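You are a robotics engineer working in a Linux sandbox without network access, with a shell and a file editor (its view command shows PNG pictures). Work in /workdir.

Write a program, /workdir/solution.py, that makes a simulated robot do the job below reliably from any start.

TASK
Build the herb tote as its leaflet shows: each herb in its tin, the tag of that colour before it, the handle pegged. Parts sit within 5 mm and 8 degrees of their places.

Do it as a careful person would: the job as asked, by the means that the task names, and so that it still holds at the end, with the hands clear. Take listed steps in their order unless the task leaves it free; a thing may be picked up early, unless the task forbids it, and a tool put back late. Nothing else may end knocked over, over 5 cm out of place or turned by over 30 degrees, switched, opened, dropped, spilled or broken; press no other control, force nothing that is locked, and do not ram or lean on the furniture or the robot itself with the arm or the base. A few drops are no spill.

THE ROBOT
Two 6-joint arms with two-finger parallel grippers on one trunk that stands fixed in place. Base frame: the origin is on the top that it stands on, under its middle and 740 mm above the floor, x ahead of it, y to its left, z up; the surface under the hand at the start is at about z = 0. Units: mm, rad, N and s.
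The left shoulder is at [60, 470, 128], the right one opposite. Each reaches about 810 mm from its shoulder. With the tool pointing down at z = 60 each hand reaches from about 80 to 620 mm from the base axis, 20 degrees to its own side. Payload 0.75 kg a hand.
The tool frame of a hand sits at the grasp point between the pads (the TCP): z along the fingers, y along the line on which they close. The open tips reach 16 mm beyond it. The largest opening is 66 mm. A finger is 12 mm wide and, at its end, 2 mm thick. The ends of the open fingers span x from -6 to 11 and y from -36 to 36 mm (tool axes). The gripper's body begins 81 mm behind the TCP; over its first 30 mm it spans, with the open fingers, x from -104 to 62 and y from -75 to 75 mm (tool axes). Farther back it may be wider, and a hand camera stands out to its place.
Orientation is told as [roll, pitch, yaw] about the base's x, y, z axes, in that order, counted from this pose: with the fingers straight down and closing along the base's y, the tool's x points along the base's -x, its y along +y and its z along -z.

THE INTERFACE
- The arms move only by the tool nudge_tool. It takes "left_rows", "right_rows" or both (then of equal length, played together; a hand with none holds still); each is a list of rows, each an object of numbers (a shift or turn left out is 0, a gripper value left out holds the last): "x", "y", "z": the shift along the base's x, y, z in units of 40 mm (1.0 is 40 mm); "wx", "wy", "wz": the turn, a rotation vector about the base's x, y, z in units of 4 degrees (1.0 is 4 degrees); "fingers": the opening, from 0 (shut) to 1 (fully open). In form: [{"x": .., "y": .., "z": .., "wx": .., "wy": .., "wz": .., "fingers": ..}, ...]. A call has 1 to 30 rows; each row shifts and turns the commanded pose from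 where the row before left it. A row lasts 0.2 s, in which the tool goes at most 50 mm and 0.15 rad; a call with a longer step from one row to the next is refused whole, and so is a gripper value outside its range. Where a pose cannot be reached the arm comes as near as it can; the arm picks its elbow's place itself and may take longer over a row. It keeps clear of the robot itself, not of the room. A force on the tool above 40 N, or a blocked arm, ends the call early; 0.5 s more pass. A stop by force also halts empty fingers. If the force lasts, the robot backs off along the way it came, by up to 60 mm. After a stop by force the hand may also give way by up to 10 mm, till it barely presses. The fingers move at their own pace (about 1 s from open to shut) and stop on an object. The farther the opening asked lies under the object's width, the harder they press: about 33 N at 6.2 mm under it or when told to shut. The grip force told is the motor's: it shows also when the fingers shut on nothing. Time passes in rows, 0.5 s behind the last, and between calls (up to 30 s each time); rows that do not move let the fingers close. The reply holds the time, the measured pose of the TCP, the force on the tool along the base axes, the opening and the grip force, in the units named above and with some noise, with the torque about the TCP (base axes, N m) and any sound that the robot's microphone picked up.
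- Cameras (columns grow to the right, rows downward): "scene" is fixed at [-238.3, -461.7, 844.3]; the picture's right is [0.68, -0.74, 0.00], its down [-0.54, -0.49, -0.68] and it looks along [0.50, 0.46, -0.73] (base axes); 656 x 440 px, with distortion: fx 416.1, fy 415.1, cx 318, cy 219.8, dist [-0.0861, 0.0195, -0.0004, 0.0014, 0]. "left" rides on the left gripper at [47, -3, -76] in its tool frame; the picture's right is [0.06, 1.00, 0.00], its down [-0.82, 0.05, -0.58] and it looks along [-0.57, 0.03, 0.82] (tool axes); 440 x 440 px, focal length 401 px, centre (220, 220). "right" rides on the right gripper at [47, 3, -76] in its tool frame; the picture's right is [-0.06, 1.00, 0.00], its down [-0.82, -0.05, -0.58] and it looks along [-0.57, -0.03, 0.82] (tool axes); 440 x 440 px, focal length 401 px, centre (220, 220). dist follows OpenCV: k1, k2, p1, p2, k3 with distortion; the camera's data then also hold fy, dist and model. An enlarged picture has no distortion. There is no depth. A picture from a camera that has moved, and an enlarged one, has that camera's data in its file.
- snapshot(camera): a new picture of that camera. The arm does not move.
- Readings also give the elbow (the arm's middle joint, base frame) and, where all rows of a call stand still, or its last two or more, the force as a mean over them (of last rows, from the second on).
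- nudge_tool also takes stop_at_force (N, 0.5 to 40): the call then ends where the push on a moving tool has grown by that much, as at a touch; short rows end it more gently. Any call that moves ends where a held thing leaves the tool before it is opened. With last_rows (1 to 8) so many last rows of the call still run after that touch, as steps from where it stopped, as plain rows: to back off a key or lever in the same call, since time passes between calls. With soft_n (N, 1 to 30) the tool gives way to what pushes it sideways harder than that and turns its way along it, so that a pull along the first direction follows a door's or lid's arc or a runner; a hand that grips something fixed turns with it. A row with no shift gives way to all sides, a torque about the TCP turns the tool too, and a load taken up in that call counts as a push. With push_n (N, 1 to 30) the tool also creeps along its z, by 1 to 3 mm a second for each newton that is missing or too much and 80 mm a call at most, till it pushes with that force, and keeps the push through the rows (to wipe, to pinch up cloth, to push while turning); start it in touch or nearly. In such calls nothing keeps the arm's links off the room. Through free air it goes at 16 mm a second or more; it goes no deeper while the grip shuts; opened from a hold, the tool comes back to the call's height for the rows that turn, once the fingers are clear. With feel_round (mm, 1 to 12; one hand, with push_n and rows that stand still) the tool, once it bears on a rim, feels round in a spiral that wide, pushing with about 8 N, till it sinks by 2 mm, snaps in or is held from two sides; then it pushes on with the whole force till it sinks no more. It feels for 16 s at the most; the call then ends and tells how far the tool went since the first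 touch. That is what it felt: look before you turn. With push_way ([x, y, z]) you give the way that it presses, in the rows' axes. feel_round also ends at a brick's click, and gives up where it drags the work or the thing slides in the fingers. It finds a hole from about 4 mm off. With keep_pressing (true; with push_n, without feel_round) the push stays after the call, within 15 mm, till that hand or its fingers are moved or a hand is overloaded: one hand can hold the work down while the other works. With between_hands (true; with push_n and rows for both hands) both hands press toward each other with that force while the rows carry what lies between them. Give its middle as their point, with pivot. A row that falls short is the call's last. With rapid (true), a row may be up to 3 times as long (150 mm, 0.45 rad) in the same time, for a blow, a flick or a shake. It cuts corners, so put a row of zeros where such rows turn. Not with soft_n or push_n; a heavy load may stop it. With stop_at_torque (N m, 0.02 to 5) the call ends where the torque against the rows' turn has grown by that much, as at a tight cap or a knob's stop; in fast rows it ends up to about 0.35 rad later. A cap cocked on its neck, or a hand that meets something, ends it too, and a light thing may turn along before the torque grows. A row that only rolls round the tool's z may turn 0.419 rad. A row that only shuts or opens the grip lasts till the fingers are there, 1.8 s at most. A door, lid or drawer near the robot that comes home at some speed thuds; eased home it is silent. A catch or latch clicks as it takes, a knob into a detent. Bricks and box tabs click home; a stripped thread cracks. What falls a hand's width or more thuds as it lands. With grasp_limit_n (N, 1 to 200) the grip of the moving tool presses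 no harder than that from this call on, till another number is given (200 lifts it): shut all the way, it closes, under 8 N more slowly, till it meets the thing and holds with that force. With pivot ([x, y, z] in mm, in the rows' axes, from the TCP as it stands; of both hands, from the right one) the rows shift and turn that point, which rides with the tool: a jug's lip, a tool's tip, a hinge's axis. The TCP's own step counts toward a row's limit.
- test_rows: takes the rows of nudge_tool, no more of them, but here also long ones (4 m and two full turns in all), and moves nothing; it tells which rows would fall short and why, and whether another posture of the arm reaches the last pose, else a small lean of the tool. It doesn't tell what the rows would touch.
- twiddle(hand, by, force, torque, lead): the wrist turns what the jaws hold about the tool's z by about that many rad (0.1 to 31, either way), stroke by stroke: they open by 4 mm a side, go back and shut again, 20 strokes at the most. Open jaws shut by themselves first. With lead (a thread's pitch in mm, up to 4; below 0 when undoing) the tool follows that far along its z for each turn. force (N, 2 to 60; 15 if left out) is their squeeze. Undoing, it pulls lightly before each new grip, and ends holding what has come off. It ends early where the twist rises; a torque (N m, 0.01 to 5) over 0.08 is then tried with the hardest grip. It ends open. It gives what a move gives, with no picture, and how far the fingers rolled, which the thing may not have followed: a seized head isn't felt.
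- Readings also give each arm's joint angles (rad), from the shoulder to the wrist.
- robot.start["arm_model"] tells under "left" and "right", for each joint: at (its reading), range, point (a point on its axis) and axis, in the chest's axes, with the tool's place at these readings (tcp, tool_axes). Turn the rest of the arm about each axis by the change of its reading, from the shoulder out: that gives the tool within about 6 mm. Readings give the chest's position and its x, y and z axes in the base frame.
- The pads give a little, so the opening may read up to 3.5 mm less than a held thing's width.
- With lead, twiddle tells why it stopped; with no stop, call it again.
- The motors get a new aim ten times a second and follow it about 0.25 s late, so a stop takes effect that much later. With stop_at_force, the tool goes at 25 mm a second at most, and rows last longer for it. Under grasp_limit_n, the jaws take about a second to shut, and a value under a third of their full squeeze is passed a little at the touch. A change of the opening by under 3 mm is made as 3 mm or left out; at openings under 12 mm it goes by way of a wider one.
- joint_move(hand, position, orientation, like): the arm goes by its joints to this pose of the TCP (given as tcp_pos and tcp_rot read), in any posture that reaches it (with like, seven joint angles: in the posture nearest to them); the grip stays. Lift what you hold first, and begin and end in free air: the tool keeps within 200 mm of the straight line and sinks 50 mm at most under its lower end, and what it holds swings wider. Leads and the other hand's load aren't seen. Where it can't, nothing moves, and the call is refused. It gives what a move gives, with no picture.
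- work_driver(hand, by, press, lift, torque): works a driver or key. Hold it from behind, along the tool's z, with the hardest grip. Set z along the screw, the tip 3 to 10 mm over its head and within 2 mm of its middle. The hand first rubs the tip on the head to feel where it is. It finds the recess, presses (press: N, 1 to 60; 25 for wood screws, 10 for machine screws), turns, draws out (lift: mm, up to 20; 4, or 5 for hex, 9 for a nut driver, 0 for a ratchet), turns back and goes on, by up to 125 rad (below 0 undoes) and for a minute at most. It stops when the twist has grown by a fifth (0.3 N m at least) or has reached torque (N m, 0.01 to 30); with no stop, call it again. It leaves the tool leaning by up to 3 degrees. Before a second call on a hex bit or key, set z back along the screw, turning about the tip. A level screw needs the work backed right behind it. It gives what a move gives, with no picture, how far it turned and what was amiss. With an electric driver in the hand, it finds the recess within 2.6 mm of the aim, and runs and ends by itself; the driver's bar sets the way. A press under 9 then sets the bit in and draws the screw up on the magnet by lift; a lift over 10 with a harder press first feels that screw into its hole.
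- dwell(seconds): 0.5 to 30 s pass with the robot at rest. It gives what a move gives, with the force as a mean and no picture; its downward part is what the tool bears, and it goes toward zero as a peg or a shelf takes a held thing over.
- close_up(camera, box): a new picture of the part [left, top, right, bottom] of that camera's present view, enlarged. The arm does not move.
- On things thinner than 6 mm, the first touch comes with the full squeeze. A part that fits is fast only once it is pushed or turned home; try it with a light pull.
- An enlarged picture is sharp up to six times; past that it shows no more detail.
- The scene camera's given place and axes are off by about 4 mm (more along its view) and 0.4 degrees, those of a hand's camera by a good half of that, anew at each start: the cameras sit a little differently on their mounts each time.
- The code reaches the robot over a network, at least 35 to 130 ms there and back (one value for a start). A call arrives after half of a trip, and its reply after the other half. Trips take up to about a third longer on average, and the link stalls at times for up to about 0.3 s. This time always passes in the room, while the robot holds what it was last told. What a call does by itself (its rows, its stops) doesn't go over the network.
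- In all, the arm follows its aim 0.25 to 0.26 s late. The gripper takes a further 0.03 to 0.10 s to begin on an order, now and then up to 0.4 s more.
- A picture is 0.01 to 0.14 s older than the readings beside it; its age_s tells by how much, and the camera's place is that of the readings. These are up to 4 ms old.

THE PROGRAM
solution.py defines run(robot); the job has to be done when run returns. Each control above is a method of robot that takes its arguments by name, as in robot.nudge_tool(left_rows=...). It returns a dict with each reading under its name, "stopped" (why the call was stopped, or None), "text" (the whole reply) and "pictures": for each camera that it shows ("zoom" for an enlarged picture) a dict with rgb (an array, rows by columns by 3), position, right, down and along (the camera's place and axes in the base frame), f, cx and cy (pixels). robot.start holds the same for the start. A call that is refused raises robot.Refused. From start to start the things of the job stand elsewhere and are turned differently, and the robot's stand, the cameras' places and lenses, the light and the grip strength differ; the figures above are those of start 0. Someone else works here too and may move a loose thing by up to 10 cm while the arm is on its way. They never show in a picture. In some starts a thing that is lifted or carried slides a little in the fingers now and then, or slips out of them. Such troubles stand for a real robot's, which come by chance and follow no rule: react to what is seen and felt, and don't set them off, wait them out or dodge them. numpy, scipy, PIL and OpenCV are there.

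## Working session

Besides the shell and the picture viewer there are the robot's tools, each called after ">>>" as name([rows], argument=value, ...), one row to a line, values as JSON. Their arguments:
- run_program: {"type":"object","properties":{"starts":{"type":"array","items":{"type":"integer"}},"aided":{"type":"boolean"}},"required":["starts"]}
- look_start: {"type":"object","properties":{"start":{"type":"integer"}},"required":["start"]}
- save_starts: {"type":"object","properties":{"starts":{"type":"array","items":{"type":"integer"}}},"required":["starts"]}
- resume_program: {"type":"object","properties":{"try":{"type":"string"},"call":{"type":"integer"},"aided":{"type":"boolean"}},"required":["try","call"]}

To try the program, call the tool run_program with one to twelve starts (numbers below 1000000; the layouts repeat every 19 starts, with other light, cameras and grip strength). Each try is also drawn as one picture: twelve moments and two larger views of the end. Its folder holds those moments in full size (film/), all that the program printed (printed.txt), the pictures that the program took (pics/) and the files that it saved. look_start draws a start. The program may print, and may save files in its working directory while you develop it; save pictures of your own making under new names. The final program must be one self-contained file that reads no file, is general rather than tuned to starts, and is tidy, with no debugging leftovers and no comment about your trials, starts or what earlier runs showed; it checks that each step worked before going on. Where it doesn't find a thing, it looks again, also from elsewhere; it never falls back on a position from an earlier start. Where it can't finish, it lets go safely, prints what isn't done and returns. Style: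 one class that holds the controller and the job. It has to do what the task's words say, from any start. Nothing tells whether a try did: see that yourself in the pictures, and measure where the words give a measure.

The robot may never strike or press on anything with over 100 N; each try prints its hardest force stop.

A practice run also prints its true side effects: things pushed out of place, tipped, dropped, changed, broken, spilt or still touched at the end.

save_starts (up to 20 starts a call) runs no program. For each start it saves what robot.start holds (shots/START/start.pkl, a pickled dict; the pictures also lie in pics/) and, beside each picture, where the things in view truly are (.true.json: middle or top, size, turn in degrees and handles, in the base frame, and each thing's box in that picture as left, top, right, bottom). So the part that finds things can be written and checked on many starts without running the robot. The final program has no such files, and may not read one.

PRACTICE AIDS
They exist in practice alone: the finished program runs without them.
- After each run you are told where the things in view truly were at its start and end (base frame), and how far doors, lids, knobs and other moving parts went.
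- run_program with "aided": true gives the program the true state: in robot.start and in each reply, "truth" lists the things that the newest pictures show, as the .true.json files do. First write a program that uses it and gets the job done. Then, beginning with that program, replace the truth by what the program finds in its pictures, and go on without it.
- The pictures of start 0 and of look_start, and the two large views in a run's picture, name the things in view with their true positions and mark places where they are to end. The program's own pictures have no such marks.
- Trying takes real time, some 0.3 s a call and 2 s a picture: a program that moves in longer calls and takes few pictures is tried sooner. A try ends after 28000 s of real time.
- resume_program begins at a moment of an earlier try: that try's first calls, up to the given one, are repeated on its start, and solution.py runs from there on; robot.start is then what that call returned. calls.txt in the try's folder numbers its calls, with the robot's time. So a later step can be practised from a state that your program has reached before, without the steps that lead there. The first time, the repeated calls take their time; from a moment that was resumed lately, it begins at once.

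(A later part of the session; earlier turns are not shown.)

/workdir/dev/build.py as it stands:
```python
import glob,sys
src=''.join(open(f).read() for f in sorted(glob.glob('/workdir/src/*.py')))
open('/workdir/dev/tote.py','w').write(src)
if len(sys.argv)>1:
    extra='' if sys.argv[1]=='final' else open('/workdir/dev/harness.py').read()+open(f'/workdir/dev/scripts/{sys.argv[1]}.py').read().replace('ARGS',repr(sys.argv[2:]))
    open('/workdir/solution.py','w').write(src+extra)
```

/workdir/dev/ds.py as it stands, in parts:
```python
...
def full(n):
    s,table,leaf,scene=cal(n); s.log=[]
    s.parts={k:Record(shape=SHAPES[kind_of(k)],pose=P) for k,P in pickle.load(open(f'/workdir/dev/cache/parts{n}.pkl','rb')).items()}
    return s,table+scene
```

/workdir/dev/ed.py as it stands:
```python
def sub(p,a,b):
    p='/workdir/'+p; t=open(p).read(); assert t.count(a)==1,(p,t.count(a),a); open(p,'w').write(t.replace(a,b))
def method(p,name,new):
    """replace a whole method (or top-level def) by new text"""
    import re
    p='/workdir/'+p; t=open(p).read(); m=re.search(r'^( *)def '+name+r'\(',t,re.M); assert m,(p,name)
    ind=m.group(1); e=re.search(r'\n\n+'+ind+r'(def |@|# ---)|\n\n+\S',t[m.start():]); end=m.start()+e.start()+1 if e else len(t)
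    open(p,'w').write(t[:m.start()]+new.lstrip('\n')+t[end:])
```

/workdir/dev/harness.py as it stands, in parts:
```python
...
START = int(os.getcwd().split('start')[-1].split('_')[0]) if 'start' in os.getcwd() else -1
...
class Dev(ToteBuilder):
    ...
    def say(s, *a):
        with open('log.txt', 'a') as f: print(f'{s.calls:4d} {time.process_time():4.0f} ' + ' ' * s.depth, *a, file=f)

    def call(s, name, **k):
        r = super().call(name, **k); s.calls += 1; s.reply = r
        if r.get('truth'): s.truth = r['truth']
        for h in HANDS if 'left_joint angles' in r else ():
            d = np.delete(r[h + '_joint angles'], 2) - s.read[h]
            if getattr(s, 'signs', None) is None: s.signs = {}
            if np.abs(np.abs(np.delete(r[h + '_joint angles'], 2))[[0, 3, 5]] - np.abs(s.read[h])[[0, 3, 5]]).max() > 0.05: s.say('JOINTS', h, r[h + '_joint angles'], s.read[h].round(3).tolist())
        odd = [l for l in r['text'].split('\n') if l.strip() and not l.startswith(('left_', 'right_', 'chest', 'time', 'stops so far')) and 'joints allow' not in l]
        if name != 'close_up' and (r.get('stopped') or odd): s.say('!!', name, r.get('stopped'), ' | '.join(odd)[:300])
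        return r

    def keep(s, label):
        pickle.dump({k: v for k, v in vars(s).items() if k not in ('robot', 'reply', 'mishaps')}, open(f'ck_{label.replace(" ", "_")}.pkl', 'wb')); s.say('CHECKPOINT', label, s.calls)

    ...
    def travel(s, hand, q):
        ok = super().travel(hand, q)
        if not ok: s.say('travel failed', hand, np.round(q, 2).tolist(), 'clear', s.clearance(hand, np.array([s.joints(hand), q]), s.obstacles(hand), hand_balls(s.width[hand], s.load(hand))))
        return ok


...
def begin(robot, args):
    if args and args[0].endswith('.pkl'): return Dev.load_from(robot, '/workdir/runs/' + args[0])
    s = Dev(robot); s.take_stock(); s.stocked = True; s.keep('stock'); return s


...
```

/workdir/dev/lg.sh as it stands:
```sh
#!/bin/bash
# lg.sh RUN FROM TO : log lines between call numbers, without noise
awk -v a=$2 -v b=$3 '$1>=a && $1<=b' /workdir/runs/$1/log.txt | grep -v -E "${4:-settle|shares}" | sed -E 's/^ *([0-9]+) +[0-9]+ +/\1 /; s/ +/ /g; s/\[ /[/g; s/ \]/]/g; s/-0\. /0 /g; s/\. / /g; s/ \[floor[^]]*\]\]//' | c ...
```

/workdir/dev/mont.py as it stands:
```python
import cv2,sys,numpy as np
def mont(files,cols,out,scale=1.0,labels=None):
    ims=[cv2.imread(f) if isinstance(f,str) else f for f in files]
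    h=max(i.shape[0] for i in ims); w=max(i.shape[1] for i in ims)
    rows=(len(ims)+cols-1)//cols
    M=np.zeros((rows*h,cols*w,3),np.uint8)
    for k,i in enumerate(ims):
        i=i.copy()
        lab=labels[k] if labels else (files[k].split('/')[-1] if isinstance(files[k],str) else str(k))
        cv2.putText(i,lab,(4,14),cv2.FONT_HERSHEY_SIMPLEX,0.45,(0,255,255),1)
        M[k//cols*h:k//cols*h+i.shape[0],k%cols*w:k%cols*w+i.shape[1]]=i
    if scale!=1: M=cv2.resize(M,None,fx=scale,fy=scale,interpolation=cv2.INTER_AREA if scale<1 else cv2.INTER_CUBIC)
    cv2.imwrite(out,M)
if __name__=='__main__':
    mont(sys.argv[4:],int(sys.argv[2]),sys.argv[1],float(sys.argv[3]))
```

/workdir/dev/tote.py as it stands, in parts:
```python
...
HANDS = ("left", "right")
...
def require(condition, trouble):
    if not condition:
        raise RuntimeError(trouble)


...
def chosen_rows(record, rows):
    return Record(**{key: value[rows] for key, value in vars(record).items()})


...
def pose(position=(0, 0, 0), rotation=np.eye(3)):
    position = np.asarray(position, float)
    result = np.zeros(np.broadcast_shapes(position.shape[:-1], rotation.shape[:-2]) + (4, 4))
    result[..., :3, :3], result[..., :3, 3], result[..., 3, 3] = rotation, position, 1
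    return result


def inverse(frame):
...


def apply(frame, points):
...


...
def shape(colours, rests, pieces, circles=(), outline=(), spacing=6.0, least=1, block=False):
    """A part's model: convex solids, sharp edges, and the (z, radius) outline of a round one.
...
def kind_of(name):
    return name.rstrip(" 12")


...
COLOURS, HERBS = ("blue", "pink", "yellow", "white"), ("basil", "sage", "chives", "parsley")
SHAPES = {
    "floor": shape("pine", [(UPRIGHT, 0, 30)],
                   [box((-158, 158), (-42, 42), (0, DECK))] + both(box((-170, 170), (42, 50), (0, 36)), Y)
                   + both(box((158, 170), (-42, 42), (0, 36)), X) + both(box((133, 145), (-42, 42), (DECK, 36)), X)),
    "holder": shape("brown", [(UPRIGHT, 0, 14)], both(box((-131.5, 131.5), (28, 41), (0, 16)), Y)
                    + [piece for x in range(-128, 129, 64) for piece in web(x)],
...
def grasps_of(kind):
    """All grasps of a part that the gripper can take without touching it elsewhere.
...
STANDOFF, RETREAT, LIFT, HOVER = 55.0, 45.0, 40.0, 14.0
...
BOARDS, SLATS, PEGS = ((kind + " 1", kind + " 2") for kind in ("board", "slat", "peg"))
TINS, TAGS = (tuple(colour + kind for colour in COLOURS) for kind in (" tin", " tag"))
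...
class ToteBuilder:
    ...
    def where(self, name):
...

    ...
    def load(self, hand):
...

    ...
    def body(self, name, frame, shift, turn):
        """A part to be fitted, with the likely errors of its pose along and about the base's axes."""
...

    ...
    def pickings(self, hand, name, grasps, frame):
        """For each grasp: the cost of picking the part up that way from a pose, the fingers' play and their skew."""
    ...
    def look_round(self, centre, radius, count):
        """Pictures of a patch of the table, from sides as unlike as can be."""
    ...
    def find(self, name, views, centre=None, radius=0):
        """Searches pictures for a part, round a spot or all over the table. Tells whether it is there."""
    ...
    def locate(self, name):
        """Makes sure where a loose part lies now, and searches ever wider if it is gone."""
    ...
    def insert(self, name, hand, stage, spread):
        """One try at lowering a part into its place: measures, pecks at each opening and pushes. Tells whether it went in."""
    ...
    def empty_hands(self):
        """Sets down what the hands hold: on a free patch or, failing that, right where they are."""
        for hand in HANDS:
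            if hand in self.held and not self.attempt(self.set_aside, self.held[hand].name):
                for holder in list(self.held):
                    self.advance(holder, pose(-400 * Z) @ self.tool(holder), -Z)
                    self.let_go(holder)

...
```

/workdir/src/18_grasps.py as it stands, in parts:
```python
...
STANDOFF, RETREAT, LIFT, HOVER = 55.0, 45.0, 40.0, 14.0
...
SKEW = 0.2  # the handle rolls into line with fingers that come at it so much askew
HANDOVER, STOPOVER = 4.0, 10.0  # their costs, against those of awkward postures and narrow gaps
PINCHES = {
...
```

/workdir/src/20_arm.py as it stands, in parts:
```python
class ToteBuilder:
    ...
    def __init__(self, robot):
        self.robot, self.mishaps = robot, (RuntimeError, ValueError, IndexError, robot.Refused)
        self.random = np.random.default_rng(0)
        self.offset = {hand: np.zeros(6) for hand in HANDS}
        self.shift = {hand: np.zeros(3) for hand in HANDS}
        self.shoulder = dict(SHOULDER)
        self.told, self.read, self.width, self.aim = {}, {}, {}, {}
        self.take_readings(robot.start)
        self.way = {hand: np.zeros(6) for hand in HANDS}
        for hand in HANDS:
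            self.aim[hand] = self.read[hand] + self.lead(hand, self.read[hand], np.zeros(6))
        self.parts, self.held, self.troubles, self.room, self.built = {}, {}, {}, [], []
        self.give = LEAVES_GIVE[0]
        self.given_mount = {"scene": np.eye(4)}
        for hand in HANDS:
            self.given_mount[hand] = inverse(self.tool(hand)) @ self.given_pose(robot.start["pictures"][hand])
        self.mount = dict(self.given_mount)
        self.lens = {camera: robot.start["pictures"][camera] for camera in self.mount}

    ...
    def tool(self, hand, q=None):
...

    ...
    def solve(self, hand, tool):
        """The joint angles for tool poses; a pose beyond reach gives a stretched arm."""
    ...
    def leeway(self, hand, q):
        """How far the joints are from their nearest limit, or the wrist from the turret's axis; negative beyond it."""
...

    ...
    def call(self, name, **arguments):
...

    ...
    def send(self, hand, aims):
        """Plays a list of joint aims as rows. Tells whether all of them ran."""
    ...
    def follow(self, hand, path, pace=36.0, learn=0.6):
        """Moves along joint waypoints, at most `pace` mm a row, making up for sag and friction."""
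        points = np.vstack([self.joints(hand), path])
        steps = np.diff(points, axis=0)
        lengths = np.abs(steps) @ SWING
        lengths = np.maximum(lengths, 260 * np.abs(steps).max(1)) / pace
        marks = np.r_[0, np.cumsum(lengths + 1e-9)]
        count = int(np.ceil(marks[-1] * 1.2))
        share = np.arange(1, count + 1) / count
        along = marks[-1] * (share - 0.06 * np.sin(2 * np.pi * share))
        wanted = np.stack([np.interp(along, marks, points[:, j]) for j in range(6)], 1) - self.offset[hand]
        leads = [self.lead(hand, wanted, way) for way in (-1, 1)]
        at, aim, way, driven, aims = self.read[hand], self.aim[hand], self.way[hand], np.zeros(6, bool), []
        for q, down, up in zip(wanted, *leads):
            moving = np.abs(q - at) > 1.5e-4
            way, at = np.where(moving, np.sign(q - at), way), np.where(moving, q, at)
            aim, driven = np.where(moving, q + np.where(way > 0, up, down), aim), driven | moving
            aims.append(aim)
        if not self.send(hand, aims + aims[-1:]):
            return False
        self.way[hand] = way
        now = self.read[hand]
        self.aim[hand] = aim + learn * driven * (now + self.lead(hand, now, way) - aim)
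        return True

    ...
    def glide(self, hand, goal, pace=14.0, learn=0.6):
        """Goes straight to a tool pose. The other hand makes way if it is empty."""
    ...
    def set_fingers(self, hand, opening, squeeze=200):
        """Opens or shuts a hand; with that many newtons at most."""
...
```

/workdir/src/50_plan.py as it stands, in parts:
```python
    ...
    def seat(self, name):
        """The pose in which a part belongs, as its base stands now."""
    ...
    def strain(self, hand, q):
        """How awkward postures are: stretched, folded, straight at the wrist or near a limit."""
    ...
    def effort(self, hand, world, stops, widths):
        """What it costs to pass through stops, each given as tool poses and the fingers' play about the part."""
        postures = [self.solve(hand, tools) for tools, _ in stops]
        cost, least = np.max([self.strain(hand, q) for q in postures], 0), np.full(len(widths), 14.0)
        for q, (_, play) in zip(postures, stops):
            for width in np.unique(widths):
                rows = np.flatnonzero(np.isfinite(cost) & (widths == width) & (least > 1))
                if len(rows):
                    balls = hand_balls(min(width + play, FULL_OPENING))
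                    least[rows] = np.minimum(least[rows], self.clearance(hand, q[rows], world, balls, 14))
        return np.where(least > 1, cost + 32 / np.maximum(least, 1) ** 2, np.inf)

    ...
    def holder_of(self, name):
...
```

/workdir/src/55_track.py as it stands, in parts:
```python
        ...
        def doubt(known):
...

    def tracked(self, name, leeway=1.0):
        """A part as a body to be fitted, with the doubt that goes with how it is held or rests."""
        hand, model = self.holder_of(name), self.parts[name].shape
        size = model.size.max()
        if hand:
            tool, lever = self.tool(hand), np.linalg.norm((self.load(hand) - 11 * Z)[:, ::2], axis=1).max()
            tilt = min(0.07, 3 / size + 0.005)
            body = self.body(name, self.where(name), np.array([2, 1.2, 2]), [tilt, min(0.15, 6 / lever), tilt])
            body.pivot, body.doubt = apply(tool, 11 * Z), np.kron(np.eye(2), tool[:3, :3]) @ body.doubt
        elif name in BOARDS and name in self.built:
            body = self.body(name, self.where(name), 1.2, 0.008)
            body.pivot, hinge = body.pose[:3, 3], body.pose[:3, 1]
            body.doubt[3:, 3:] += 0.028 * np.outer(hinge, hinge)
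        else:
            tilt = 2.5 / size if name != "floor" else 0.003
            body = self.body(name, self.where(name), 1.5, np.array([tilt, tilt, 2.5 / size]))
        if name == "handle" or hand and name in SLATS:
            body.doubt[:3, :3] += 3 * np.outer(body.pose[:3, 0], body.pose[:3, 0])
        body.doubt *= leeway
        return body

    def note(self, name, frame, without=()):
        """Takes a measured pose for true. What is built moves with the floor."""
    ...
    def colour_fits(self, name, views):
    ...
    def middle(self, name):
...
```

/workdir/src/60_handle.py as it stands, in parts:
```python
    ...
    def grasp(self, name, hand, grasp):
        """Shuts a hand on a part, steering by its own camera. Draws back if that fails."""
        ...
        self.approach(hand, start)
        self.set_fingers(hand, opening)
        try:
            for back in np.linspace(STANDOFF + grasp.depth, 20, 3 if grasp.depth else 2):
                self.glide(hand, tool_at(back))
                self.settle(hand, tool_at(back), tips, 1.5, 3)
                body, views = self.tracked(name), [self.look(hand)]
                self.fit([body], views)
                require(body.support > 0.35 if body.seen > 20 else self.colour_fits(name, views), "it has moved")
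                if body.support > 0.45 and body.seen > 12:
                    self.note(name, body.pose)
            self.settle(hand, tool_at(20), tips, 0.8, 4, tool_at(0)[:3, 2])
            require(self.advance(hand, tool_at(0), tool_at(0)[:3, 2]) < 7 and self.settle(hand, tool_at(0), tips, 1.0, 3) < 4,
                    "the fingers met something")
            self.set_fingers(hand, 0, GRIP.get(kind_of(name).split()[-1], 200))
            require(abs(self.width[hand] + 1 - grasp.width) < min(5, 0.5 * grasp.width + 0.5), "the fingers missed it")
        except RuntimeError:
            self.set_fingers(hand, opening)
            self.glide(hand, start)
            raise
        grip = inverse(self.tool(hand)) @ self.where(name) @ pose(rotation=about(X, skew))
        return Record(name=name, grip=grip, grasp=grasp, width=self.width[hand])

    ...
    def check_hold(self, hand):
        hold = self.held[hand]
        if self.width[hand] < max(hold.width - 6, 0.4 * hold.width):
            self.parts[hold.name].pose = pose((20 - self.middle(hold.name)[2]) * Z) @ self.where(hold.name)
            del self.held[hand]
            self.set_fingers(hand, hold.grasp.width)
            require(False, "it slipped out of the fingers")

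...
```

View /workdir/view/a.png

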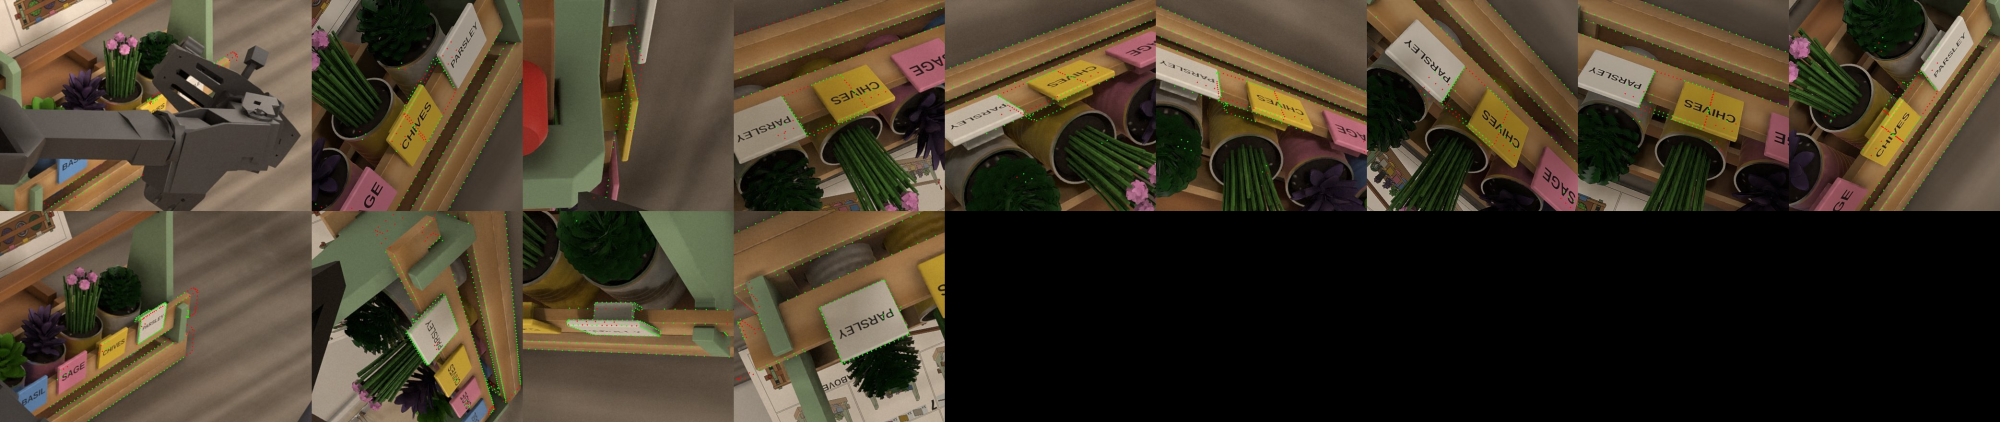

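```bash
cd /workdir; awk '$1>=1495 && $1<=1800' runs/025_start26/log.txt | grep -E "fit#|advance|> |line_up" | sed -E 's/^ *([0-9]+) +[0-9]+ +/\1 /; s/ +/ /g; s/\[ /[/g; s/ \]/]/g; s/-0\. /0 /g; s/\. / /g' | sed -E 's/d\[([^ ]+ [^ ]+ [^ ]+) [^]]*\]\]/d[\1]/g; s/ err \[[^]]*\]//' | cut -c1-200
```

```text
1500 fit#157 slrrrr [white tag s0.71 n576 d[0.3 -2.3 1.2] [slat 2 s0.78 n347 d[0.6 0.1 0.1] [floor s0.70 n440 d[1.4 0.2 -0.3]
1500 > locate handle
1506 fit#158 slrr [handle s0.68 n551 d[-0.4 1.5 2]
1506 > pick handle right 
1507 fingers right 34.0 -> 33.9 0.0
1514 fit#159 r [handle s0.82 n110 d[0 -0.5 -0.1]
1519 fit#160 r [handle s0.80 n111 d[0.4 -0.5 0]
1526 advance short -2.2 F [-5.1 -5.5 1.2] w 33.9
1530 fingers right 0.0 -> 17.1 22.9
1531 > put handle right
1536 fit#161 sl [handle s0.60 n226 d[0.2 -0.1 -0.6] [board 1 s0.00 n0 d[0 0 0] [board 2 s0.62 n161 d[-2.1 -0.8 0] [floor s0.00 n0 d[0 0 0]
1536 line_up handle = 1.35
1536 > thread handle right 0.40
1543 fit#162 sll [handle s0.66 n300 d[0.1 1.1 -0.8] [board 1 s0.00 n0 d[0 0 0] [board 2 s0.65 n295 d[-0.6 0.5 0.4] [floor s0.34 n11 d[-0.1 0.3 -0.1]
1543 line_up handle = 0.94
1563 advance short -1.5 F [3.8 6.4 0.1] w 17.1
1568 fit#163 sll [handle s0.68 n193 d[-0.3 1.4 1.4] [board 1 s0.00 n0 d[0 0 0] [board 2 s0.67 n219 d[0.2 0.1 0.1] [floor s0.00 n0 d[0 0 0]
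1568 line_up handle = 2.76
1569 advance short -1.2 F [4.8 7.7 2.8] w 17.1
1575 fit#164 sll [handle s0.60 n188 d[1.1 -2.8 0.1] [board 1 s0.00 n0 d[0 0 0] [board 2 s0.64 n229 d[0.5 -2.5 0.4] [floor s0.00 n0 d[0 0 0]
1575 line_up handle = 4.91
1576 advance short 0.2 F [5.3 7.4 1.8] w 17.1
1583 fit#165 sll [handle s0.72 n205 d[-0.7 2.8 0.2] [board 1 s0.00 n0 d[0 0 0] [board 2 s0.62 n183 d[-0.9 -0.4 0] [floor s0.00 n0 d[0 0 0]
1583 line_up handle = 1.63
1585 advance short -0.7 F [3.1 4.2 -0.6] w 17.1
1587 fit#166 sl [handle s0.71 n189 d[0.6 -2.3 0.3] [board 1 s0.00 n0 d[0 0 0] [board 2 s0.66 n127 d[-0.4 -0.3 -0.3] [floor s0.00 n0 d[0 0 0]
1587 line_up handle = 2.87
1591 advance short 0.1 F [5.3 5.2 1.6] w 17.1
1595 fit#167 sll [handle s0.72 n211 d[0 0.5 0.3] [board 1 s0.00 n0 d[0 0 0] [board 2 s0.66 n158 d[-0.5 0.3 -0.4] [floor s0.00 n0 d[0 0 0]
1595 line_up handle = 1.17
1595 > thread handle right 0.40
1611 fit#168 slrlll [handle s0.66 n902 d[-0.5 0.5 -0.4] [board 1 s0.68 n491 d[-1 1.2 1.5] [board 2 s0.63 n463 d[0.5 1 -0.3] [floor s0.69 n380 d[-1.9 1.1 -0.1]
1611 line_up handle = 2.20
1635 advance short 1.2 F [4.4 1.4 -0.7] w 17.1
1638 fit#169 slr [handle s0.55 n273 d[-0.6 2.7 -0.2] [board 1 s0.51 n250 d[0 4.6 -0.8] [board 2 s0.00 n0 d[0 0 0] [floor s0.68 n42 d[-0.7 0 -0.6]
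1638 fit#170 slr [handle s0.56 n308 d[0.3 0 0.6] [board 1 s0.64 n259 d[-0.5 -0.7 -0.6] [board 2 s0.00 n0 d[0 0 0] [floor s0.68 n44 d[-0.1 0 -0.1]
1638 line_up handle = 8.59
1643 advance short 2.0 F [-3.1 -6.8 -2.7] w 17.1
1646 fit#171 slr [handle s0.59 n272 d[0.2 0.3 -1] [board 1 s0.66 n248 d[-0.2 0.4 -0.8] [board 2 s0.00 n0 d[0 0 0] [floor s0.69 n44 d[-0.8 0 -0.6]
1646 line_up handle = 1.07
1650 advance short -2.4 F [-2.4 -4.5 -3.1] w 17.1
1653 fit#172 slr [handle s0.52 n326 d[0.3 -4 -0.5] [board 1 s0.38 n231 d[-0.6 2.7 0.3] [board 2 s0.00 n0 d[0 0 0] [floor s0.66 n52 d[0.2 0.4 -0.2]
1653 fit#173 slr [handle s0.70 n312 d[0.1 -0.9 0.4] [board 1 s0.61 n239 d[0.2 0.1 0] [board 2 s0.00 n0 d[0 0 0] [floor s0.59 n54 d[-0.1 0.2 -0.2]
1653 line_up handle = 17.76
1653 > thread handle right 0.60
1667 fit#174 slrll [handle s0.61 n1006 d[0 0.6 0.6] [board 1 s0.65 n459 d[1.2 0.9 0.7] [board 2 s0.42 n384 d[-1.7 3.1 0.7] [floor s0.63 n338 d[1.2 1.6 -0.6]
1667 fit#175 slrll [handle s0.61 n1011 d[0 -0.1 0.1] [board 1 s0.63 n458 d[0 0 0.1] [board 2 s0.62 n377 d[0.4 1.2 -0.1] [floor s0.63 n338 d[0.2 0.1 -0.1]
1667 line_up handle = 8.02
1681 fit#176 slrlll [handle s0.66 n1048 d[-0.4 0.2 1] [board 1 s0.67 n543 d[0.6 1.5 -0.7] [board 2 s0.64 n416 d[-0.1 5.6 0.4] [floor s0.61 n584 d[0.2 1.1 -1]
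1681 line_up handle = 1.70
1699 advance short 0.5 F [-0.4 -3.1 -3.8] w 17.1
1702 fit#177 slr [handle s0.67 n257 d[0 1.6 -0.9] [board 1 s0.41 n317 d[-0.6 2.1 0.1] [board 2 s0.00 n0 d[0 0 0] [floor s0.55 n91 d[0.4 0.5 -1.2]
1702 fit#178 slr [handle s0.65 n255 d[0.1 0.1 -0.2] [board 1 s0.51 n325 d[0 -0.2 0] [board 2 s0.00 n0 d[0 0 0] [floor s0.59 n86 d[-0.1 0.4 -0.2]
1702 line_up handle = 2.60
1702 > thread handle right 0.80
1715 fit#179 slrlll [handle s0.66 n1200 d[0.1 0.6 -0.8] [board 1 s0.63 n582 d[2.5 -3.4 -0.6] [board 2 s0.65 n458 d[0.7 -1 0.1] [floor s0.58 n589 d[0.3 -0.2 -0.8]
1715 line_up handle = 2.67
1727 advance short -0.6 F [0.8 0.7 2.8] w 17.1
1730 fit#180 slr [handle s0.65 n193 d[0.2 -0.3 -0.7] [board 1 s0.68 n172 d[0.5 -1 0.8] [board 2 s0.00 n0 d[0 0 0] [floor s0.65 n42 d[-0.1 0 -0.1]
1730 line_up handle = 1.88
1731 advance short 0.7 F [-3.6 -5 -2.1] w 17.1
1734 fit#181 slr [handle s0.69 n216 d[0 -1 1.3] [board 1 s0.73 n158 d[0.2 3.7 -0.1] [board 2 s0.00 n0 d[0 0 0] [floor s0.66 n41 d[-0.1 -0.1 0]
1734 line_up handle = 1.95
1735 advance short 0.0 F [-3.8 -7.1 -1.5] w 17.1
1738 fit#182 slr [handle s0.66 n197 d[-0.2 1.1 0.2] [board 1 s0.72 n167 d[-0.4 0.1 0.3] [board 2 s0.00 n0 d[0 0 0] [floor s0.64 n43 d[0 -0.1 0.1]
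1738 line_up handle = 0.99
1738 > shuffle right
1750 fit#183 slrlll [handle s0.63 n792 d[-0.2 -0.2 0.3] [board 1 s0.56 n601 d[1 -2.9 -0.8] [board 2 s0.63 n460 d[-0.1 2.1 0.6] [floor s0.62 n609 d[0 -1.1 0.2]
1765 fit#184 slrl [handle s0.62 n640 d[-0.7 0.5 -0.3] [board 1 s0.63 n472 d[-0.7 -1.6 0.3] [board 2 s0.68 n309 d[-0.4 -0.3 0.4] [floor s0.63 n423 d[0 -0.5 0.6]
1775 fit#185 slr [handle s0.65 n477 d[0.6 -0.9 0.3] [board 1 s0.64 n335 d[-0.2 0 -0.5] [board 2 s0.65 n219 d[0.3 0.1 -0.1] [floor s0.61 n222 d[-0.2 -0.2 0]
1785 > let_go right
1786 fingers right 34.0 -> 34.1 0.0
1787 > is_home handle
1790 fit#186 slr [handle s0.66 n542 d[-0.5 -0.1 -1.1] [board 1 s0.63 n362 d[0.1 -0.1 0] [board 2 s0.64 n222 d[0.3 0.2 0.2] [floor s0.62 n236 d[0.1 -0.3 0.2]
1790 > pair_up peg 1,peg 2
1790 > locate peg 1
1795 fit#187 srl [peg 1 s0.66 n120 d[0.4 -0.6 0.7]
1795 > pick peg 1 left 
1796 fingers left 30.0 -> 30.1 0.0
```

```bash
cd /workdir; W=170 dev/lg.sh 025_start37 945 987 'settle|shares|fingers' | sed -E 's/ \[board.*//' | tail -22; echo; W=170 dev/lg.sh 025_start37 1170 1195 'settle|shares|fingers'| sed -E 's/ \[board.*//' | tail -12; echo; W=170 dev/lg.sh 025_start37 1610 1641 'settle|shares|fingers' | tail -14
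```

```text
950 peck [0.2 -2.1 -13.1] [1.3 -1.9 -8.1] F [-3.5 -8 -1.9]
950 advance short -5.7 err [0.2 0.6 -5.7 -1 0.4 0.2] F [-3.5 -8 -1.9] w 7.0
953 fit#104 slr [slat 1 s0.74 n317 d[0.7 0.4 0.7 0.3 0.2 -0.1]]
964 peck [-0.7 -1.8 -8.8] [-0.5 -1.8 -7.6] F [-3.1 -7.2 -0.2]
964 advance short -3.2 err [0 0.2 -3.2 -0.3 0.1 0.] F [-3.1 -7.2 -0.2] w 7.0
967 fit#105 slr [slat 1 s0.77 n277 d[0 0.8 0.3 0.4 0.2 0.1]]
967 advance short -0.8 err [0.1 -1.9 -0.8 0 0.3 0.] F 0 w 7.0
970 fit#106 slr [slat 1 s0.76 n282 d[-0.1 0.1 -0.1 0 0.1 0.]]
970 < insert True
970 > let_go right
973 > is_home slat 1
986 fit#107 slrlll [slat 1 s0.38 n741 d[0.1 -3.3 1.8 0 0.1 -0.]]
986 fit#108 slrlll [slat 1 s0.77 n795 d[0.1 -1.2 1.2 0 0 -0.]]
986 misfit slat 1 = 12.86 0.00
986 < is_home False
986 TROUBLE slat 1 it did not come to rest in its place
986 > locate slat 2

1177 fit#128 slr [slat 1 s0.77 n317 d[-0.3 0 0.1 0 0.3 0.1]]
1177 advance short -0.1 err [0 -0.9 -0.1 -0.3 0.2 -0.] F 0 w 32.9
1180 fit#129 slr [slat 1 s0.76 n317 d[-0.1 0 0 0 0.1 0.]]
1180 < insert True
1180 > let_go right
1183 > is_home slat 1
1194 fit#130 slrlll [slat 1 s0.29 n701 d[-0.8 -2.5 -1.4 -0.1 0 -0.1]]
1194 fit#131 slrlll [slat 1 s0.56 n726 d[-0.4 -0.4 0.1 0 0 -0.]]
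1194 misfit slat 1 = 10.74 0.00
1194 < is_home False
1194 TROUBLE slat 1 it did not come to rest in its place
1194 > locate slat 1

1610 fit#172 slr [yellow tag s0.72 n83 d[-0.1 0.2 -0.2 -0.1 0.2 -0.3]] [slat 2 s0.76 n121 d[0.1 0 -0.1 0 0.1 0.]]
1611 advance short 0.4 err [0.7 -1.4 0.4 -0.1 0.2 0.1] F [3 7.3 0.] w 42.9
1614 fit#173 slr [yellow tag s0.74 n84 d[0.1 0 -0.6 0 -0.1 0.1]] [slat 2 s0.75 n126 d[0.2 0.1 0 0 0.1 0.]]
1614 < insert True
1614 > let_go right
1617 > is_home yellow tag
1640 fit#174 slrrrrlll [yellow tag s0.76 n714 d[2.4 -4.8 1 0 0.8 0.]] [slat 2 s0.76 n473 d[1.3 0.4 0.2 0 0.1 0.]]
1640 misfit yellow tag = 5.37 0.01
1640 < is_home False
1640 TROUBLE yellow tag it did not come to rest in its place
1640 > locate white tag
```

```bash
cd /workdir; grep -E "!!|TROUBLE|plan yellow tag" runs/025_start20/log.txt | sed -E 's/ +/ /g' | cut -c1-330 | head -6; grep -l "robot's body" runs/*/log.txt; cat > dev/t1.py <<'E'
import sys,pickle,numpy as np
sys.path.insert(0,'/workdir/dev')
import tote
from tote import *
np.set_printoptions(precision=1,suppress=True)
d=pickle.load(open('/workdir/runs/025_start20/ck_white_tag.pkl','rb'))
print(d['parts']['yellow tag'].pose, d['offset'], d['shift'], d['shoulder'])
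E
python3 dev/t1.py; cat dev/ds.py | head -40
```

```text
 815 84 !! nudge_tool None right hand out of reach, approached as far as the arm can: row 18 (row 18: the arm would meet the robot's body; short by 2.0 mm and 0.07 rad)
1352 133 plan yellow tag give 4.0 (10.3, ['left w38 k0.0 at[-13. -2. 0.] z[0.5 0.9 0. ]', 'right w3 k0 at[17. -2. 13.] z[-0.2 0. -1. ]'])
1362 133 TROUBLE yellow tag the fingers met something
1471 141 plan yellow tag give 4.0 (10.0, ['left w38 k0.0 at[-13. -2. 0.] z[0.5 0.9 0. ]', 'right w3 k0 at[17. -2. 13.] z[-0.2 0. -1. ]'])
1483 141 !! nudge_tool None left hand out of reach, approached as far as the arm can: row 1 (row 1: the arm would meet the robot's body; short by 5.0 mm and 0.035 rad)
1484 141 TROUBLE yellow tag the fingers met something
runs/020_start21/log.txt
runs/020_start24/log.txt
runs/020_start27/log.txt
runs/025_start20/log.txt
runs/025_start22/log.txt
runs/025_start25/log.txt
[[ -1.    0.   -0.1 119.4]
 [  0.1  -0.   -1.  343.4]
 [ -0.   -1.    0.   13. ]
 [  0.    0.    0.    1. ]] {'left': array([ 0., -0.,  0., -0., -0.,  0.]), 'right': array([ 0. , -0. , -0. , -0. ,  0. , -0.1])} {'left': array([-1.1,  1. ,  1.2]), 'right': array([ 6.5,  1.4, -0.3])} {'left': array([ 60.6, 469.7, 127.1]), 'right': array([  59.9, -469.5,  127.4])}
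import sys,glob,pickle,json,time; sys.path.insert(0,'/workdir/dev')
from tote import *
from mont import mont
DS={int(d.split('start')[1].split('/')[0]):d for d in sorted(glob.glob('/workdir/runs/01[1-3]_start*/survey.pkl'))}
FULL=[5,21,22,23,27,28]+list(range(29,40))+[44]
class R0:
    Refused=KeyError
    def __init__(s,start): s.start=start
def old(V):
    for v in V:
        if v is not None and not hasattr(v,'told'): v.told={h:ToteBuilder.links(Record(shoulder=SHOULDER),h,v.read[h])[-1] for h in HANDS}
        if v is not None: v.size=np.array(v.rgb.shape[1::-1])
def get(n):
    start,table,leaf,scene=pickle.load(open(DS[n],'rb'))
    s=ToteBuilder(R0(start)); old(table+leaf+scene); return s,table,leaf,scene
def truth(n):
    T={}
    for f in glob.glob(f'/workdir/shots/{n%19}/pics/*.true.json'):
        for t in json.load(open(f))['things']: T[t['name']]=t
    return T
def bgr(v): return np.ascontiguousarray(v.rgb[...,::-1])
def cal(n):
    s,table,leaf,scene=get(n); s.offset,s.shift,s.mount,s.leaflet=pickle.load(open(f'/workdir/dev/cache/cal{n}.pkl','rb'))
    c=s.leaflet.corners; s.wall=convex(box((c[c[:,2]>200,0].mean()+50,1000),(-1200,1200),(0,1200)))
    for v in table+leaf+scene: s.place_view(v)
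    s.learn_light(leaf,table)
    return s,table,leaf,scene
np.set_printoptions(precision=2,suppress=True,linewidth=220)
NAMES={'pine tote floor':'floor','four-hole tin holder':'holder','green end board':'board','pine slat':'slat','tote handle':'handle','red wooden peg':'peg','basil plug':'basil','purple sage plug':'sage','chive plug':'chives'}
def things(n):
    out=[]
    for f in sorted(glob.glob(f'/workdir/shots/{n%19}/pics/*.true.json')):
        for t in json.load(open(f))['things']:
            if not any(o['name']==t['name'] and o['centre']==t['centre'] for o in out): out.append(t)
    for t in out:
        t['kind']=NAMES.get(t['name'],t['name'].replace(' herb','').replace(' plug',''))
        if t['kind'] in SHAPES: R=about(Z,np.radians(t['yaw'])); t['pose']=pose(np.array(t['centre'])-R@SHAPES[t['kind']].middle,R)
    return out
def body(name,model,P,sig):
    return Record(name=name,model=model,pose=P,pivot=apply(P,model.middle[None])[0],doubt=np.diag(np.array(sig,float)))
```

```bash
cd /workdir; for h in basil sage chives parsley; do echo -n "$h home: "; for f in runs/025_start*/log.txt; do grep -A4 "is_home $h" $f | grep "shares" | awk '{printf "%s/%s ", $5,$6}'; done; echo; echo -n "$h grasp: "; grep -h -B1 "shares $h" runs/025_start*/log.txt | grep -A1 -E "fit#[0-9]+ [lr] \[" | grep -v "^--" | sed -E 's/.*\[[a-z]+ (s[0-9.]+) (n[0-9]+).*/\1,\2/; s/.*shares [a-z]+ ([0-9.None]+) ?([0-9.]*).*/:\1\/\2/' | tr -d '\n' | sed 's/s0/ s/g; s/0\././g'; echo; done
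```

```text
basil home: 0.63/0.73 0.86/0.86 0.87/0.89 0.64/0.64 0.76/0.78 0.84/0.84 0.74/0.78 0.84/0.84 0.83/0.83 0.85/0.85 0.77/0.80 0.66/0.72 
basil grasp:  s.89,n14:.64/.81 s.92,n16:.71/.82 s.93,n18:.70/.74 s.84,n15:.66/.72 s.85,n18:.78/.82 s.90,n19:.85/.88 s.89,n16:.97/.99 s.82,n13:.62/.67 s.84,n15:.61/.71 s.84,n18:.58/.75 s.00,n0:.94/.99 s.78,n19:.90/.92 s.00,n0:.92/.98 s.00,n0:.93/.95 s.00,n0:.86/.89 s.00,n0:.95/.96
sage home: 0.86/0.92 0.90/0.90 0.90/0.91 0.84/0.84 0.96/0.96 0.87/0.87 0.89/0.89 0.81/0.85 0.77/0.79 0.92/0.93 0.87/0.88 0.87/0.88 
sage grasp:  s.89,n19:.84/.86 s.00,n0:.90/.96 s.87,n11:.67/.77 s.85,n13:.80/.85 s.89,n15:.77/.90
chives home: 0.71/0.73 0.71/0.75 0.69/0.73 0.70/0.74 0.65/0.66 0.59/0.60 0.75/0.82 0.63/0.67 0.83/0.84 0.81/0.81 0.66/0.67 0.61/0.66 
chives grasp:  s.81,n20:.78/.84 s.00,n0:.77/.89 s.76,n16:.85/.85 s.00,n0:.83/.89 s.86,n11:.64/.81 s.87,n14:.65/.76 s.88,n16:.58/.66 s.85,n11:.77/.77 s.79,n12:.76/.77 s.83,n15:.76/.77 s.00,n0:.75/.83 s.82,n12:.72/.73 s.85,n15:.75/.75 s.86,n17:.77/.80 s.81,n12:.65/.69 s.82,n14:.78/.79 s.85,n16:.73/.78
parsley home: 0.80/0.80 0.78/0.83 0.85/0.85 0.83/0.83 0.76/0.77 0.68/0.76 0.83/0.83 0.79/0.80 0.81/0.86 0.79/0.86 0.74/0.74 
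parsley grasp:  s.00,n0:.93/.98 s.00,n0:.94/.99 s.00,n0:.90/.95 s.00,n0:.96/.97 s.00,n0:.96/.96 s.00,n0:.85/.94 s.00,n0:.94/.99 s.00,n0:.91/.99 s.00,n0:.90/.95 s.00,n0:.89/.98 s.00,n0:.97/.98 s.00,n0:.90/.98 s.00,n0:.94/.99 s.00,n0:.96/.98 s.00,n0:.91/.98 s.75,n17:.84/.91 s.74,n19:.72/.86 s.75,n12:.45/.63 s.70,n14:.23/.53 s.71,n12:.34/.61 s.75,n12:.39/.60 s.76,n12:.32/.57 s.77,n12:.46/.63 s.71,n14:.31/.56 s.00,n0:.93/.95 s.00,n0:.89/.97 s.00,n0:.78/.90 s.00,n0:.95/.99 s.00,n0:.95/.98 s.00,n0:.88/.90 s.00,n0:.97/.98 s.00,n0:.98/.99 s.00,n0:.93/.94 s.00,n0:.84/.93 s.00,n0:.80/.91 s.00,n0:.85/.90
```

```bash
cd /workdir; cat > /tmp/e1.py <<'E'
import sys; sys.path.insert(0,'/workdir/dev')
from ed import sub
S='/workdir/src/'
sub(S+'20_arm.py','''        self.parts, self.held, self.troubles, self.room, self.built = {}, {}, {}, [], []
''','''        self.parts, self.held, self.fallen, self.troubles, self.room, self.built = {}, {}, {}, {}, [], []
        self.setbacks = {hand: [] for hand in HANDS}
''')
sub(S+'20_arm.py','''        if not self.send(hand, aims + aims[-1:]):
            return False
''','''        if not self.send(hand, aims + aims[-1:]):
            if hand in self.held:
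                self.check_hold(hand)
            return False
''')
sub(S+'60_handle.py','''            self.parts[hold.name].pose = pose((20 - self.middle(hold.name)[2]) * Z) @ self.where(hold.name)
            del self.held[hand]
''','''            self.fallen[hold.name] = self.middle(hold.name) * [1, 1, 0] + 20 * Z
            del self.held[hand], self.parts[hold.name]
''')
sub(S+'60_handle.py','''                require(body.support > 0.35 if body.seen > 20 else self.colour_fits(name, views), "it has moved")
''','''                require(body.support > 0.35 if body.seen > 20
                        else body.support > 0.6 and body.seen > 8 or self.colour_fits(name, views), "it has moved")
''')
sub(S+'60_handle.py','''        except RuntimeError:
            self.set_fingers(hand, opening)
            self.glide(hand, start)
            raise
''','''        except RuntimeError:
            self.setbacks[hand].append(start @ pose((STANDOFF + grasp.depth) * Z))
            self.set_fingers(hand, opening)
            self.glide(hand, start)
            raise
''')
sub(S+'60_handle.py','''            except RuntimeError:
                for move in way.moves[4 * number + 1::-1]:
''','''            except RuntimeError:
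                self.setbacks[hand].append(self.seat(name) @ way.moves[-1] @ inverse(hold.grip))
                for move in way.moves[4 * number + 1::-1]:
''')
sub(S+'50_plan.py','''        """What it costs to pass through stops, each given as tool poses and the fingers' play about the part."""
        postures = [self.solve(hand, tools) for tools, _ in stops]
        cost, least = np.max([self.strain(hand, q) for q in postures], 0), np.full(len(widths), 14.0)
''','''        """What it costs to pass through stops, each given as tool poses and the fingers' play about the part.

        It costs more where the hand has failed before at a pose like the first stop.
        """
        postures = [self.solve(hand, tools) for tools, _ in stops]
        cost, least = np.max([self.strain(hand, q) for q in postures], 0), np.full(len(widths), 14.0)
        for setback in self.setbacks[hand]:
            cost += SETBACK * np.exp(-(((stops[0][0] - setback) / (0.7, 0.7, 0.7, 30)) ** 2).sum((1, 2)))
''')
sub(S+'18_grasps.py','''HANDOVER, STOPOVER = 4.0, 10.0''','''HANDOVER, SETBACK, STOPOVER = 4.0, 5.0, 10.0''')
sub(S+'55_track.py','''        if name == "handle" or hand and name in SLATS:
            body.doubt[:3, :3] += 3 * np.outer(body.pose[:3, 0], body.pose[:3, 0])
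''','''        if name == "handle" or hand and name in SLATS:
            body.doubt[:3, :3] += 3 * np.outer(body.pose[:3, 0], body.pose[:3, 0])
        if name == "floor" and (self.holder_of("handle") or "handle" in self.built):
            body.doubt[:3, :3] += 4 * np.outer(body.pose[:3, 0], body.pose[:3, 0])
            body.model = Record(**{**vars(model), "edges": self.tote_edges()})
''')
sub(S+'55_track.py','''    def tracked(self, name, leeway=1.0):
''','''    def tote_edges(self):
        """The floor's edges with those of the slats and tags, which tell better how far it has slid along itself."""
        edges = [SHAPES["floor"].edges]
        for name in set(SLATS + TAGS).intersection(self.built):
            frame, own = inverse(self.where("floor")) @ self.where(name), self.parts[name].shape.edges
            own = own[np.abs(own[:, 3]) < 0.5]
            edges.append(np.c_[apply(frame, own[:, :3]), own[:, 3:] @ frame[:3, :3].T])
        return np.vstack(edges)

    def tracked(self, name, leeway=1.0):
''')
E
python3 /tmp/e1.py; sed -n '/def load_from/,/return s/p' dev/harness.py | head -3; cat dev/scripts/h.py; head -c 600 shots/3/pics/*scene.true.json
```

```text
    def load_from(cls, robot, path):
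        s = object.__new__(cls); vars(s).update(pickle.load(open(path, 'rb'))); s.robot = robot; s.depth = s.trouble_count = 0; s.give = LEAVES_GIVE[0]; s.mishaps = (RuntimeError, ValueError, IndexError, robot.Refused)
        for n, p in s.parts.items(): p.shape = SHAPES[kind_of(n)]


def state(s, tag):
    h = apply(inverse(s.seat('handle')), s.middle('handle'))
    ends = apply(inverse(s.seat('handle')) @ s.where('handle'), PEG_HOLES); ends = ends[np.argsort(ends[:, 0])]
    s.say('STATE', tag, f'h {h[0]:.1f} lean', np.array([s.lean(b) for b in BOARDS]), 'ends', ends[:, 1:].ravel(), 'floor', s.where('floor')[:2, 3])


def line_up(s, name, *a):
    r = ToteBuilder.line_up(s, name, *a); s.say('line_up', name, f'{r:.1f}')
    if name == 'handle': state(s, '')
    return r
def stays(s, name):
    r = ToteBuilder.stays(s, name)
    if name == 'handle': state(s, f'stays {r}')
    return r
Dev.line_up, Dev.stays = line_up, stays
Dev.dump = ('handle',) + SLATS + PEGS
Dev.patience = 3


def run(robot):
    args = ARGS
    try:
        s = begin(robot, args)
        for names in (BOARDS, SLATS, STEPS[-1]):
            if not s.do_step(names): break
        for hand in HANDS: s.rest(hand)
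        print('left:', [n for n in BOARDS + SLATS + ('handle',) + PEGS if n not in s.built][:3], s.calls)
    except SystemError: print('gave up', s.calls)
    except Exception: print(traceback.format_exc()[-500:])
{"time_s": 0.0, "things": [{"name": "pine tote floor", "centre": [233.0, 5.0, 18.0], "size": [340.0, 100.0, 36.0], "yaw": 65.0, "tilt": 0, "foot_top_z": [0.0, 36.0], "box": [254, 224, 316, 312]}, {"name": "four-hole tin holder", "centre": [248.0, 367.0, 8.0], "size": [263.0, 82.0, 16.0], "yaw": 89.0, "tilt": 0, "foot_top_z": [0.0, 16.0], "box": [187, 189, 249, 239]}, {"name": "green end board", "centre": [468.0, 403.0, 115.0], "size": [12.0, 112.0, 220.0], "yaw": -92.0, "tilt": 0, "foot_top_z": [5.0, 225.0], "box": [242, 132, 259, 184]}, {"name": "pine slat", "centre": [404.0, 4.0, 22.0], "sizTraceback (most recent call last):
  File "/tmp/e1.py", line 4, in <module>
    sub(S+'20_arm.py','''        self.parts, self.held, self.troubles, self.room, self.built = {}, {}, {}, [], []
    ~~~^^^^^^^^^^^^^^^^^^^^^^^^^^^^^^^^^^^^^^^^^^^^^^^^^^^^^^^^^^^^^^^^^^^^^^^^^^^^^^^^^^^^^^^^^^^^^^^^^^^^^^^^^^
    ''','''        self.parts, self.held, self.fallen, self.troubles, self.room, self.built = {}, {}, {}, {}, [], []
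    ^^^^^^^^^^^^^^^^^^^^^^^^^^^^^^^^^^^^^^^^^^^^^^^^^^^^^^^^^^^^^^^^^^^^^^^^^^^^^^^^^^^^^^^^^^^^^^^^^^^^^^^^^^^^^^^^
            self.setbacks = {hand: [] for hand in HANDS}
            ^^^^^^^^^^^^^^^^^^^^^^^^^^^^^^^^^^^^^^^^^^^^
    ''')
    ^^^^
  File "/workdir/dev/ed.py", line 2, in sub
    p='/workdir/'+p; t=open(p).read(); assert t.count(a)==1,(p,t.count(a),a); open(p,'w').write(t.replace(a,b))
                       ~~~~^^^
FileNotFoundError: [Errno 2] No such file or directory: '/workdir//workdir/src/20_arm.py'
```

```bash
cd /workdir; sed -i "s#S='/workdir/src/'#S='src/'#" /tmp/e1.py; python3 - <<'E'
t=open('/tmp/e1.py').read()
t=t.replace('''            if hand in self.held:
                self.check_hold(hand)
''','''            for holder in list(self.held):
                self.check_hold(holder)
''')
open('/tmp/e1.py','w').write(t)
E
python3 /tmp/e1.py; sed -i 's/ValueError, IndexError, /ValueError, LookupError, /' src/20_arm.py dev/harness.py
python3 - <<'E'
import sys; sys.path.insert(0,'/workdir/dev')
from ed import sub
sub('dev/harness.py','''    def keep(s, label):''','''    drop_in = None

    def dropping(s, k):
        """Dev only: opens the fingers a little at a chosen row, to practise the recovery."""
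        for h in s.held:
            rows = k.get(h + '_rows')
            if rows and 'x' in rows[0] and s.drop_in is not None and len(s.held) == 1:
                if s.drop_in < len(rows):
                    rows = rows[:s.drop_in + 3]; rows[s.drop_in]['fingers'] = min(1.0, (s.width[h] + 7) / 66); s.drop_in = None
                    s.say('DROP', s.held[h].name, s.middle(s.held[h].name))
                    s.call('nudge_tool', **{h + '_rows': rows + [{}, {}]})
                    return dict(s.call('nudge_tool', **{h + '_rows': [{'fingers': 0.0}, {}]}), stopped='dropped')
                s.drop_in -= len(rows)

    def slim(s, views): return [Record(**{k: (cv2.imencode('.jpg', v, [1, 97, cv2.IMWRITE_JPEG_SAMPLING_FACTOR, cv2.IMWRITE_JPEG_SAMPLING_FACTOR_444])[1] if k == 'rgb' else v) for k, v in vars(w).items() if k in ('camera', 'rgb', 'focal', 'size', 'centre', 'given', 'told', 'width', 'tool', 'pose')}) for w in views]

    def store(s, label, *more):
        os.makedirs('dumps', exist_ok=True)
        state = {k: v for k, v in vars(s).items() if k not in ('robot', 'reply', 'lens', 'parts', 'mishaps')}
        state['parts'] = {n: Record(pose=p.pose) for n, p in s.parts.items()}
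        pickle.dump((state, *more), open(f'dumps/{label}.pkl', 'wb'))

    def keep(s, label):''')
sub('dev/harness.py','''        r = super().call(name, **k); s.calls += 1; s.reply = r
''','''        r = s.dropping(k)
        if r: return r
        r = super().call(name, **k); s.calls += 1; s.reply = r
        for t in r.get('truth') or (): vars(s).setdefault('seen_true', []).append(t)
''')
E
cat > dev/scripts/d.py <<'E'


def run(robot):
    try:
        s = begin(robot, ARGS); rnd = np.random.default_rng(START); s.pictures = False
        names = ['peg 1', TAGS[START % 4], 'handle', 'slat 2', HERBS[START % 4], TINS[START % 4], TINS[(START + 1) % 4], 'board 1', 'holder']
        for name in names:
            try:
                if name not in s.parts: continue
                s.locate(name); g = grasps_of(kind_of(name)); best = []
                for h in HANDS:
                    f = Record(**vars(g)); c, f.play, f.skew = s.pickings(h, name, g, s.where(name)); k = np.argmin(c); best.append((c[k], h, chosen_rows(f, k)))
                c, h, grasp = min(best, key=lambda b: b[0])
                if c > 40: continue
                s.held[h] = s.grasp(name, h, grasp); s.drop_in = int(rnd.integers(5, 24))
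                try:
                    s.glide(h, pose(LIFT * Z) @ s.tool(h))
                    for _ in range(6):
                        T = s.tool(h); T[:3, 3] += s.middle('floor') * [1, 1, 0] + 230 * Z + rnd.normal(size=3) * (40, 60, 20) - s.middle(name)
                        if s.leeway(h, s.solve(h, T)) > 0.05: s.travel(h, s.solve(h, T))
                    s.drop_in = 0; s.glide(h, pose(10 * Z) @ s.tool(h))
                except RuntimeError as e: s.say('E', e)
                s.drop_in = None
                if name not in s.fallen: s.say('not dropped'); s.empty_hands(); continue
                centre = s.fallen[name]; s.seen_true = []
                views = s.look_round(centre, 130 + SHAPES[kind_of(name)].size[0] / 4, 6)
                s.store(name.replace(' ', '_'), name, s.slim(views), centre)
                s.find(name, views, centre, 140)
            except RuntimeError as e: s.say('TROUBLE', name, e); s.empty_hands()
        print('ok', s.calls)
    except Exception: print(traceback.format_exc()[-500:])
E
python3 dev/build.py d
```

```text
(no output)
```

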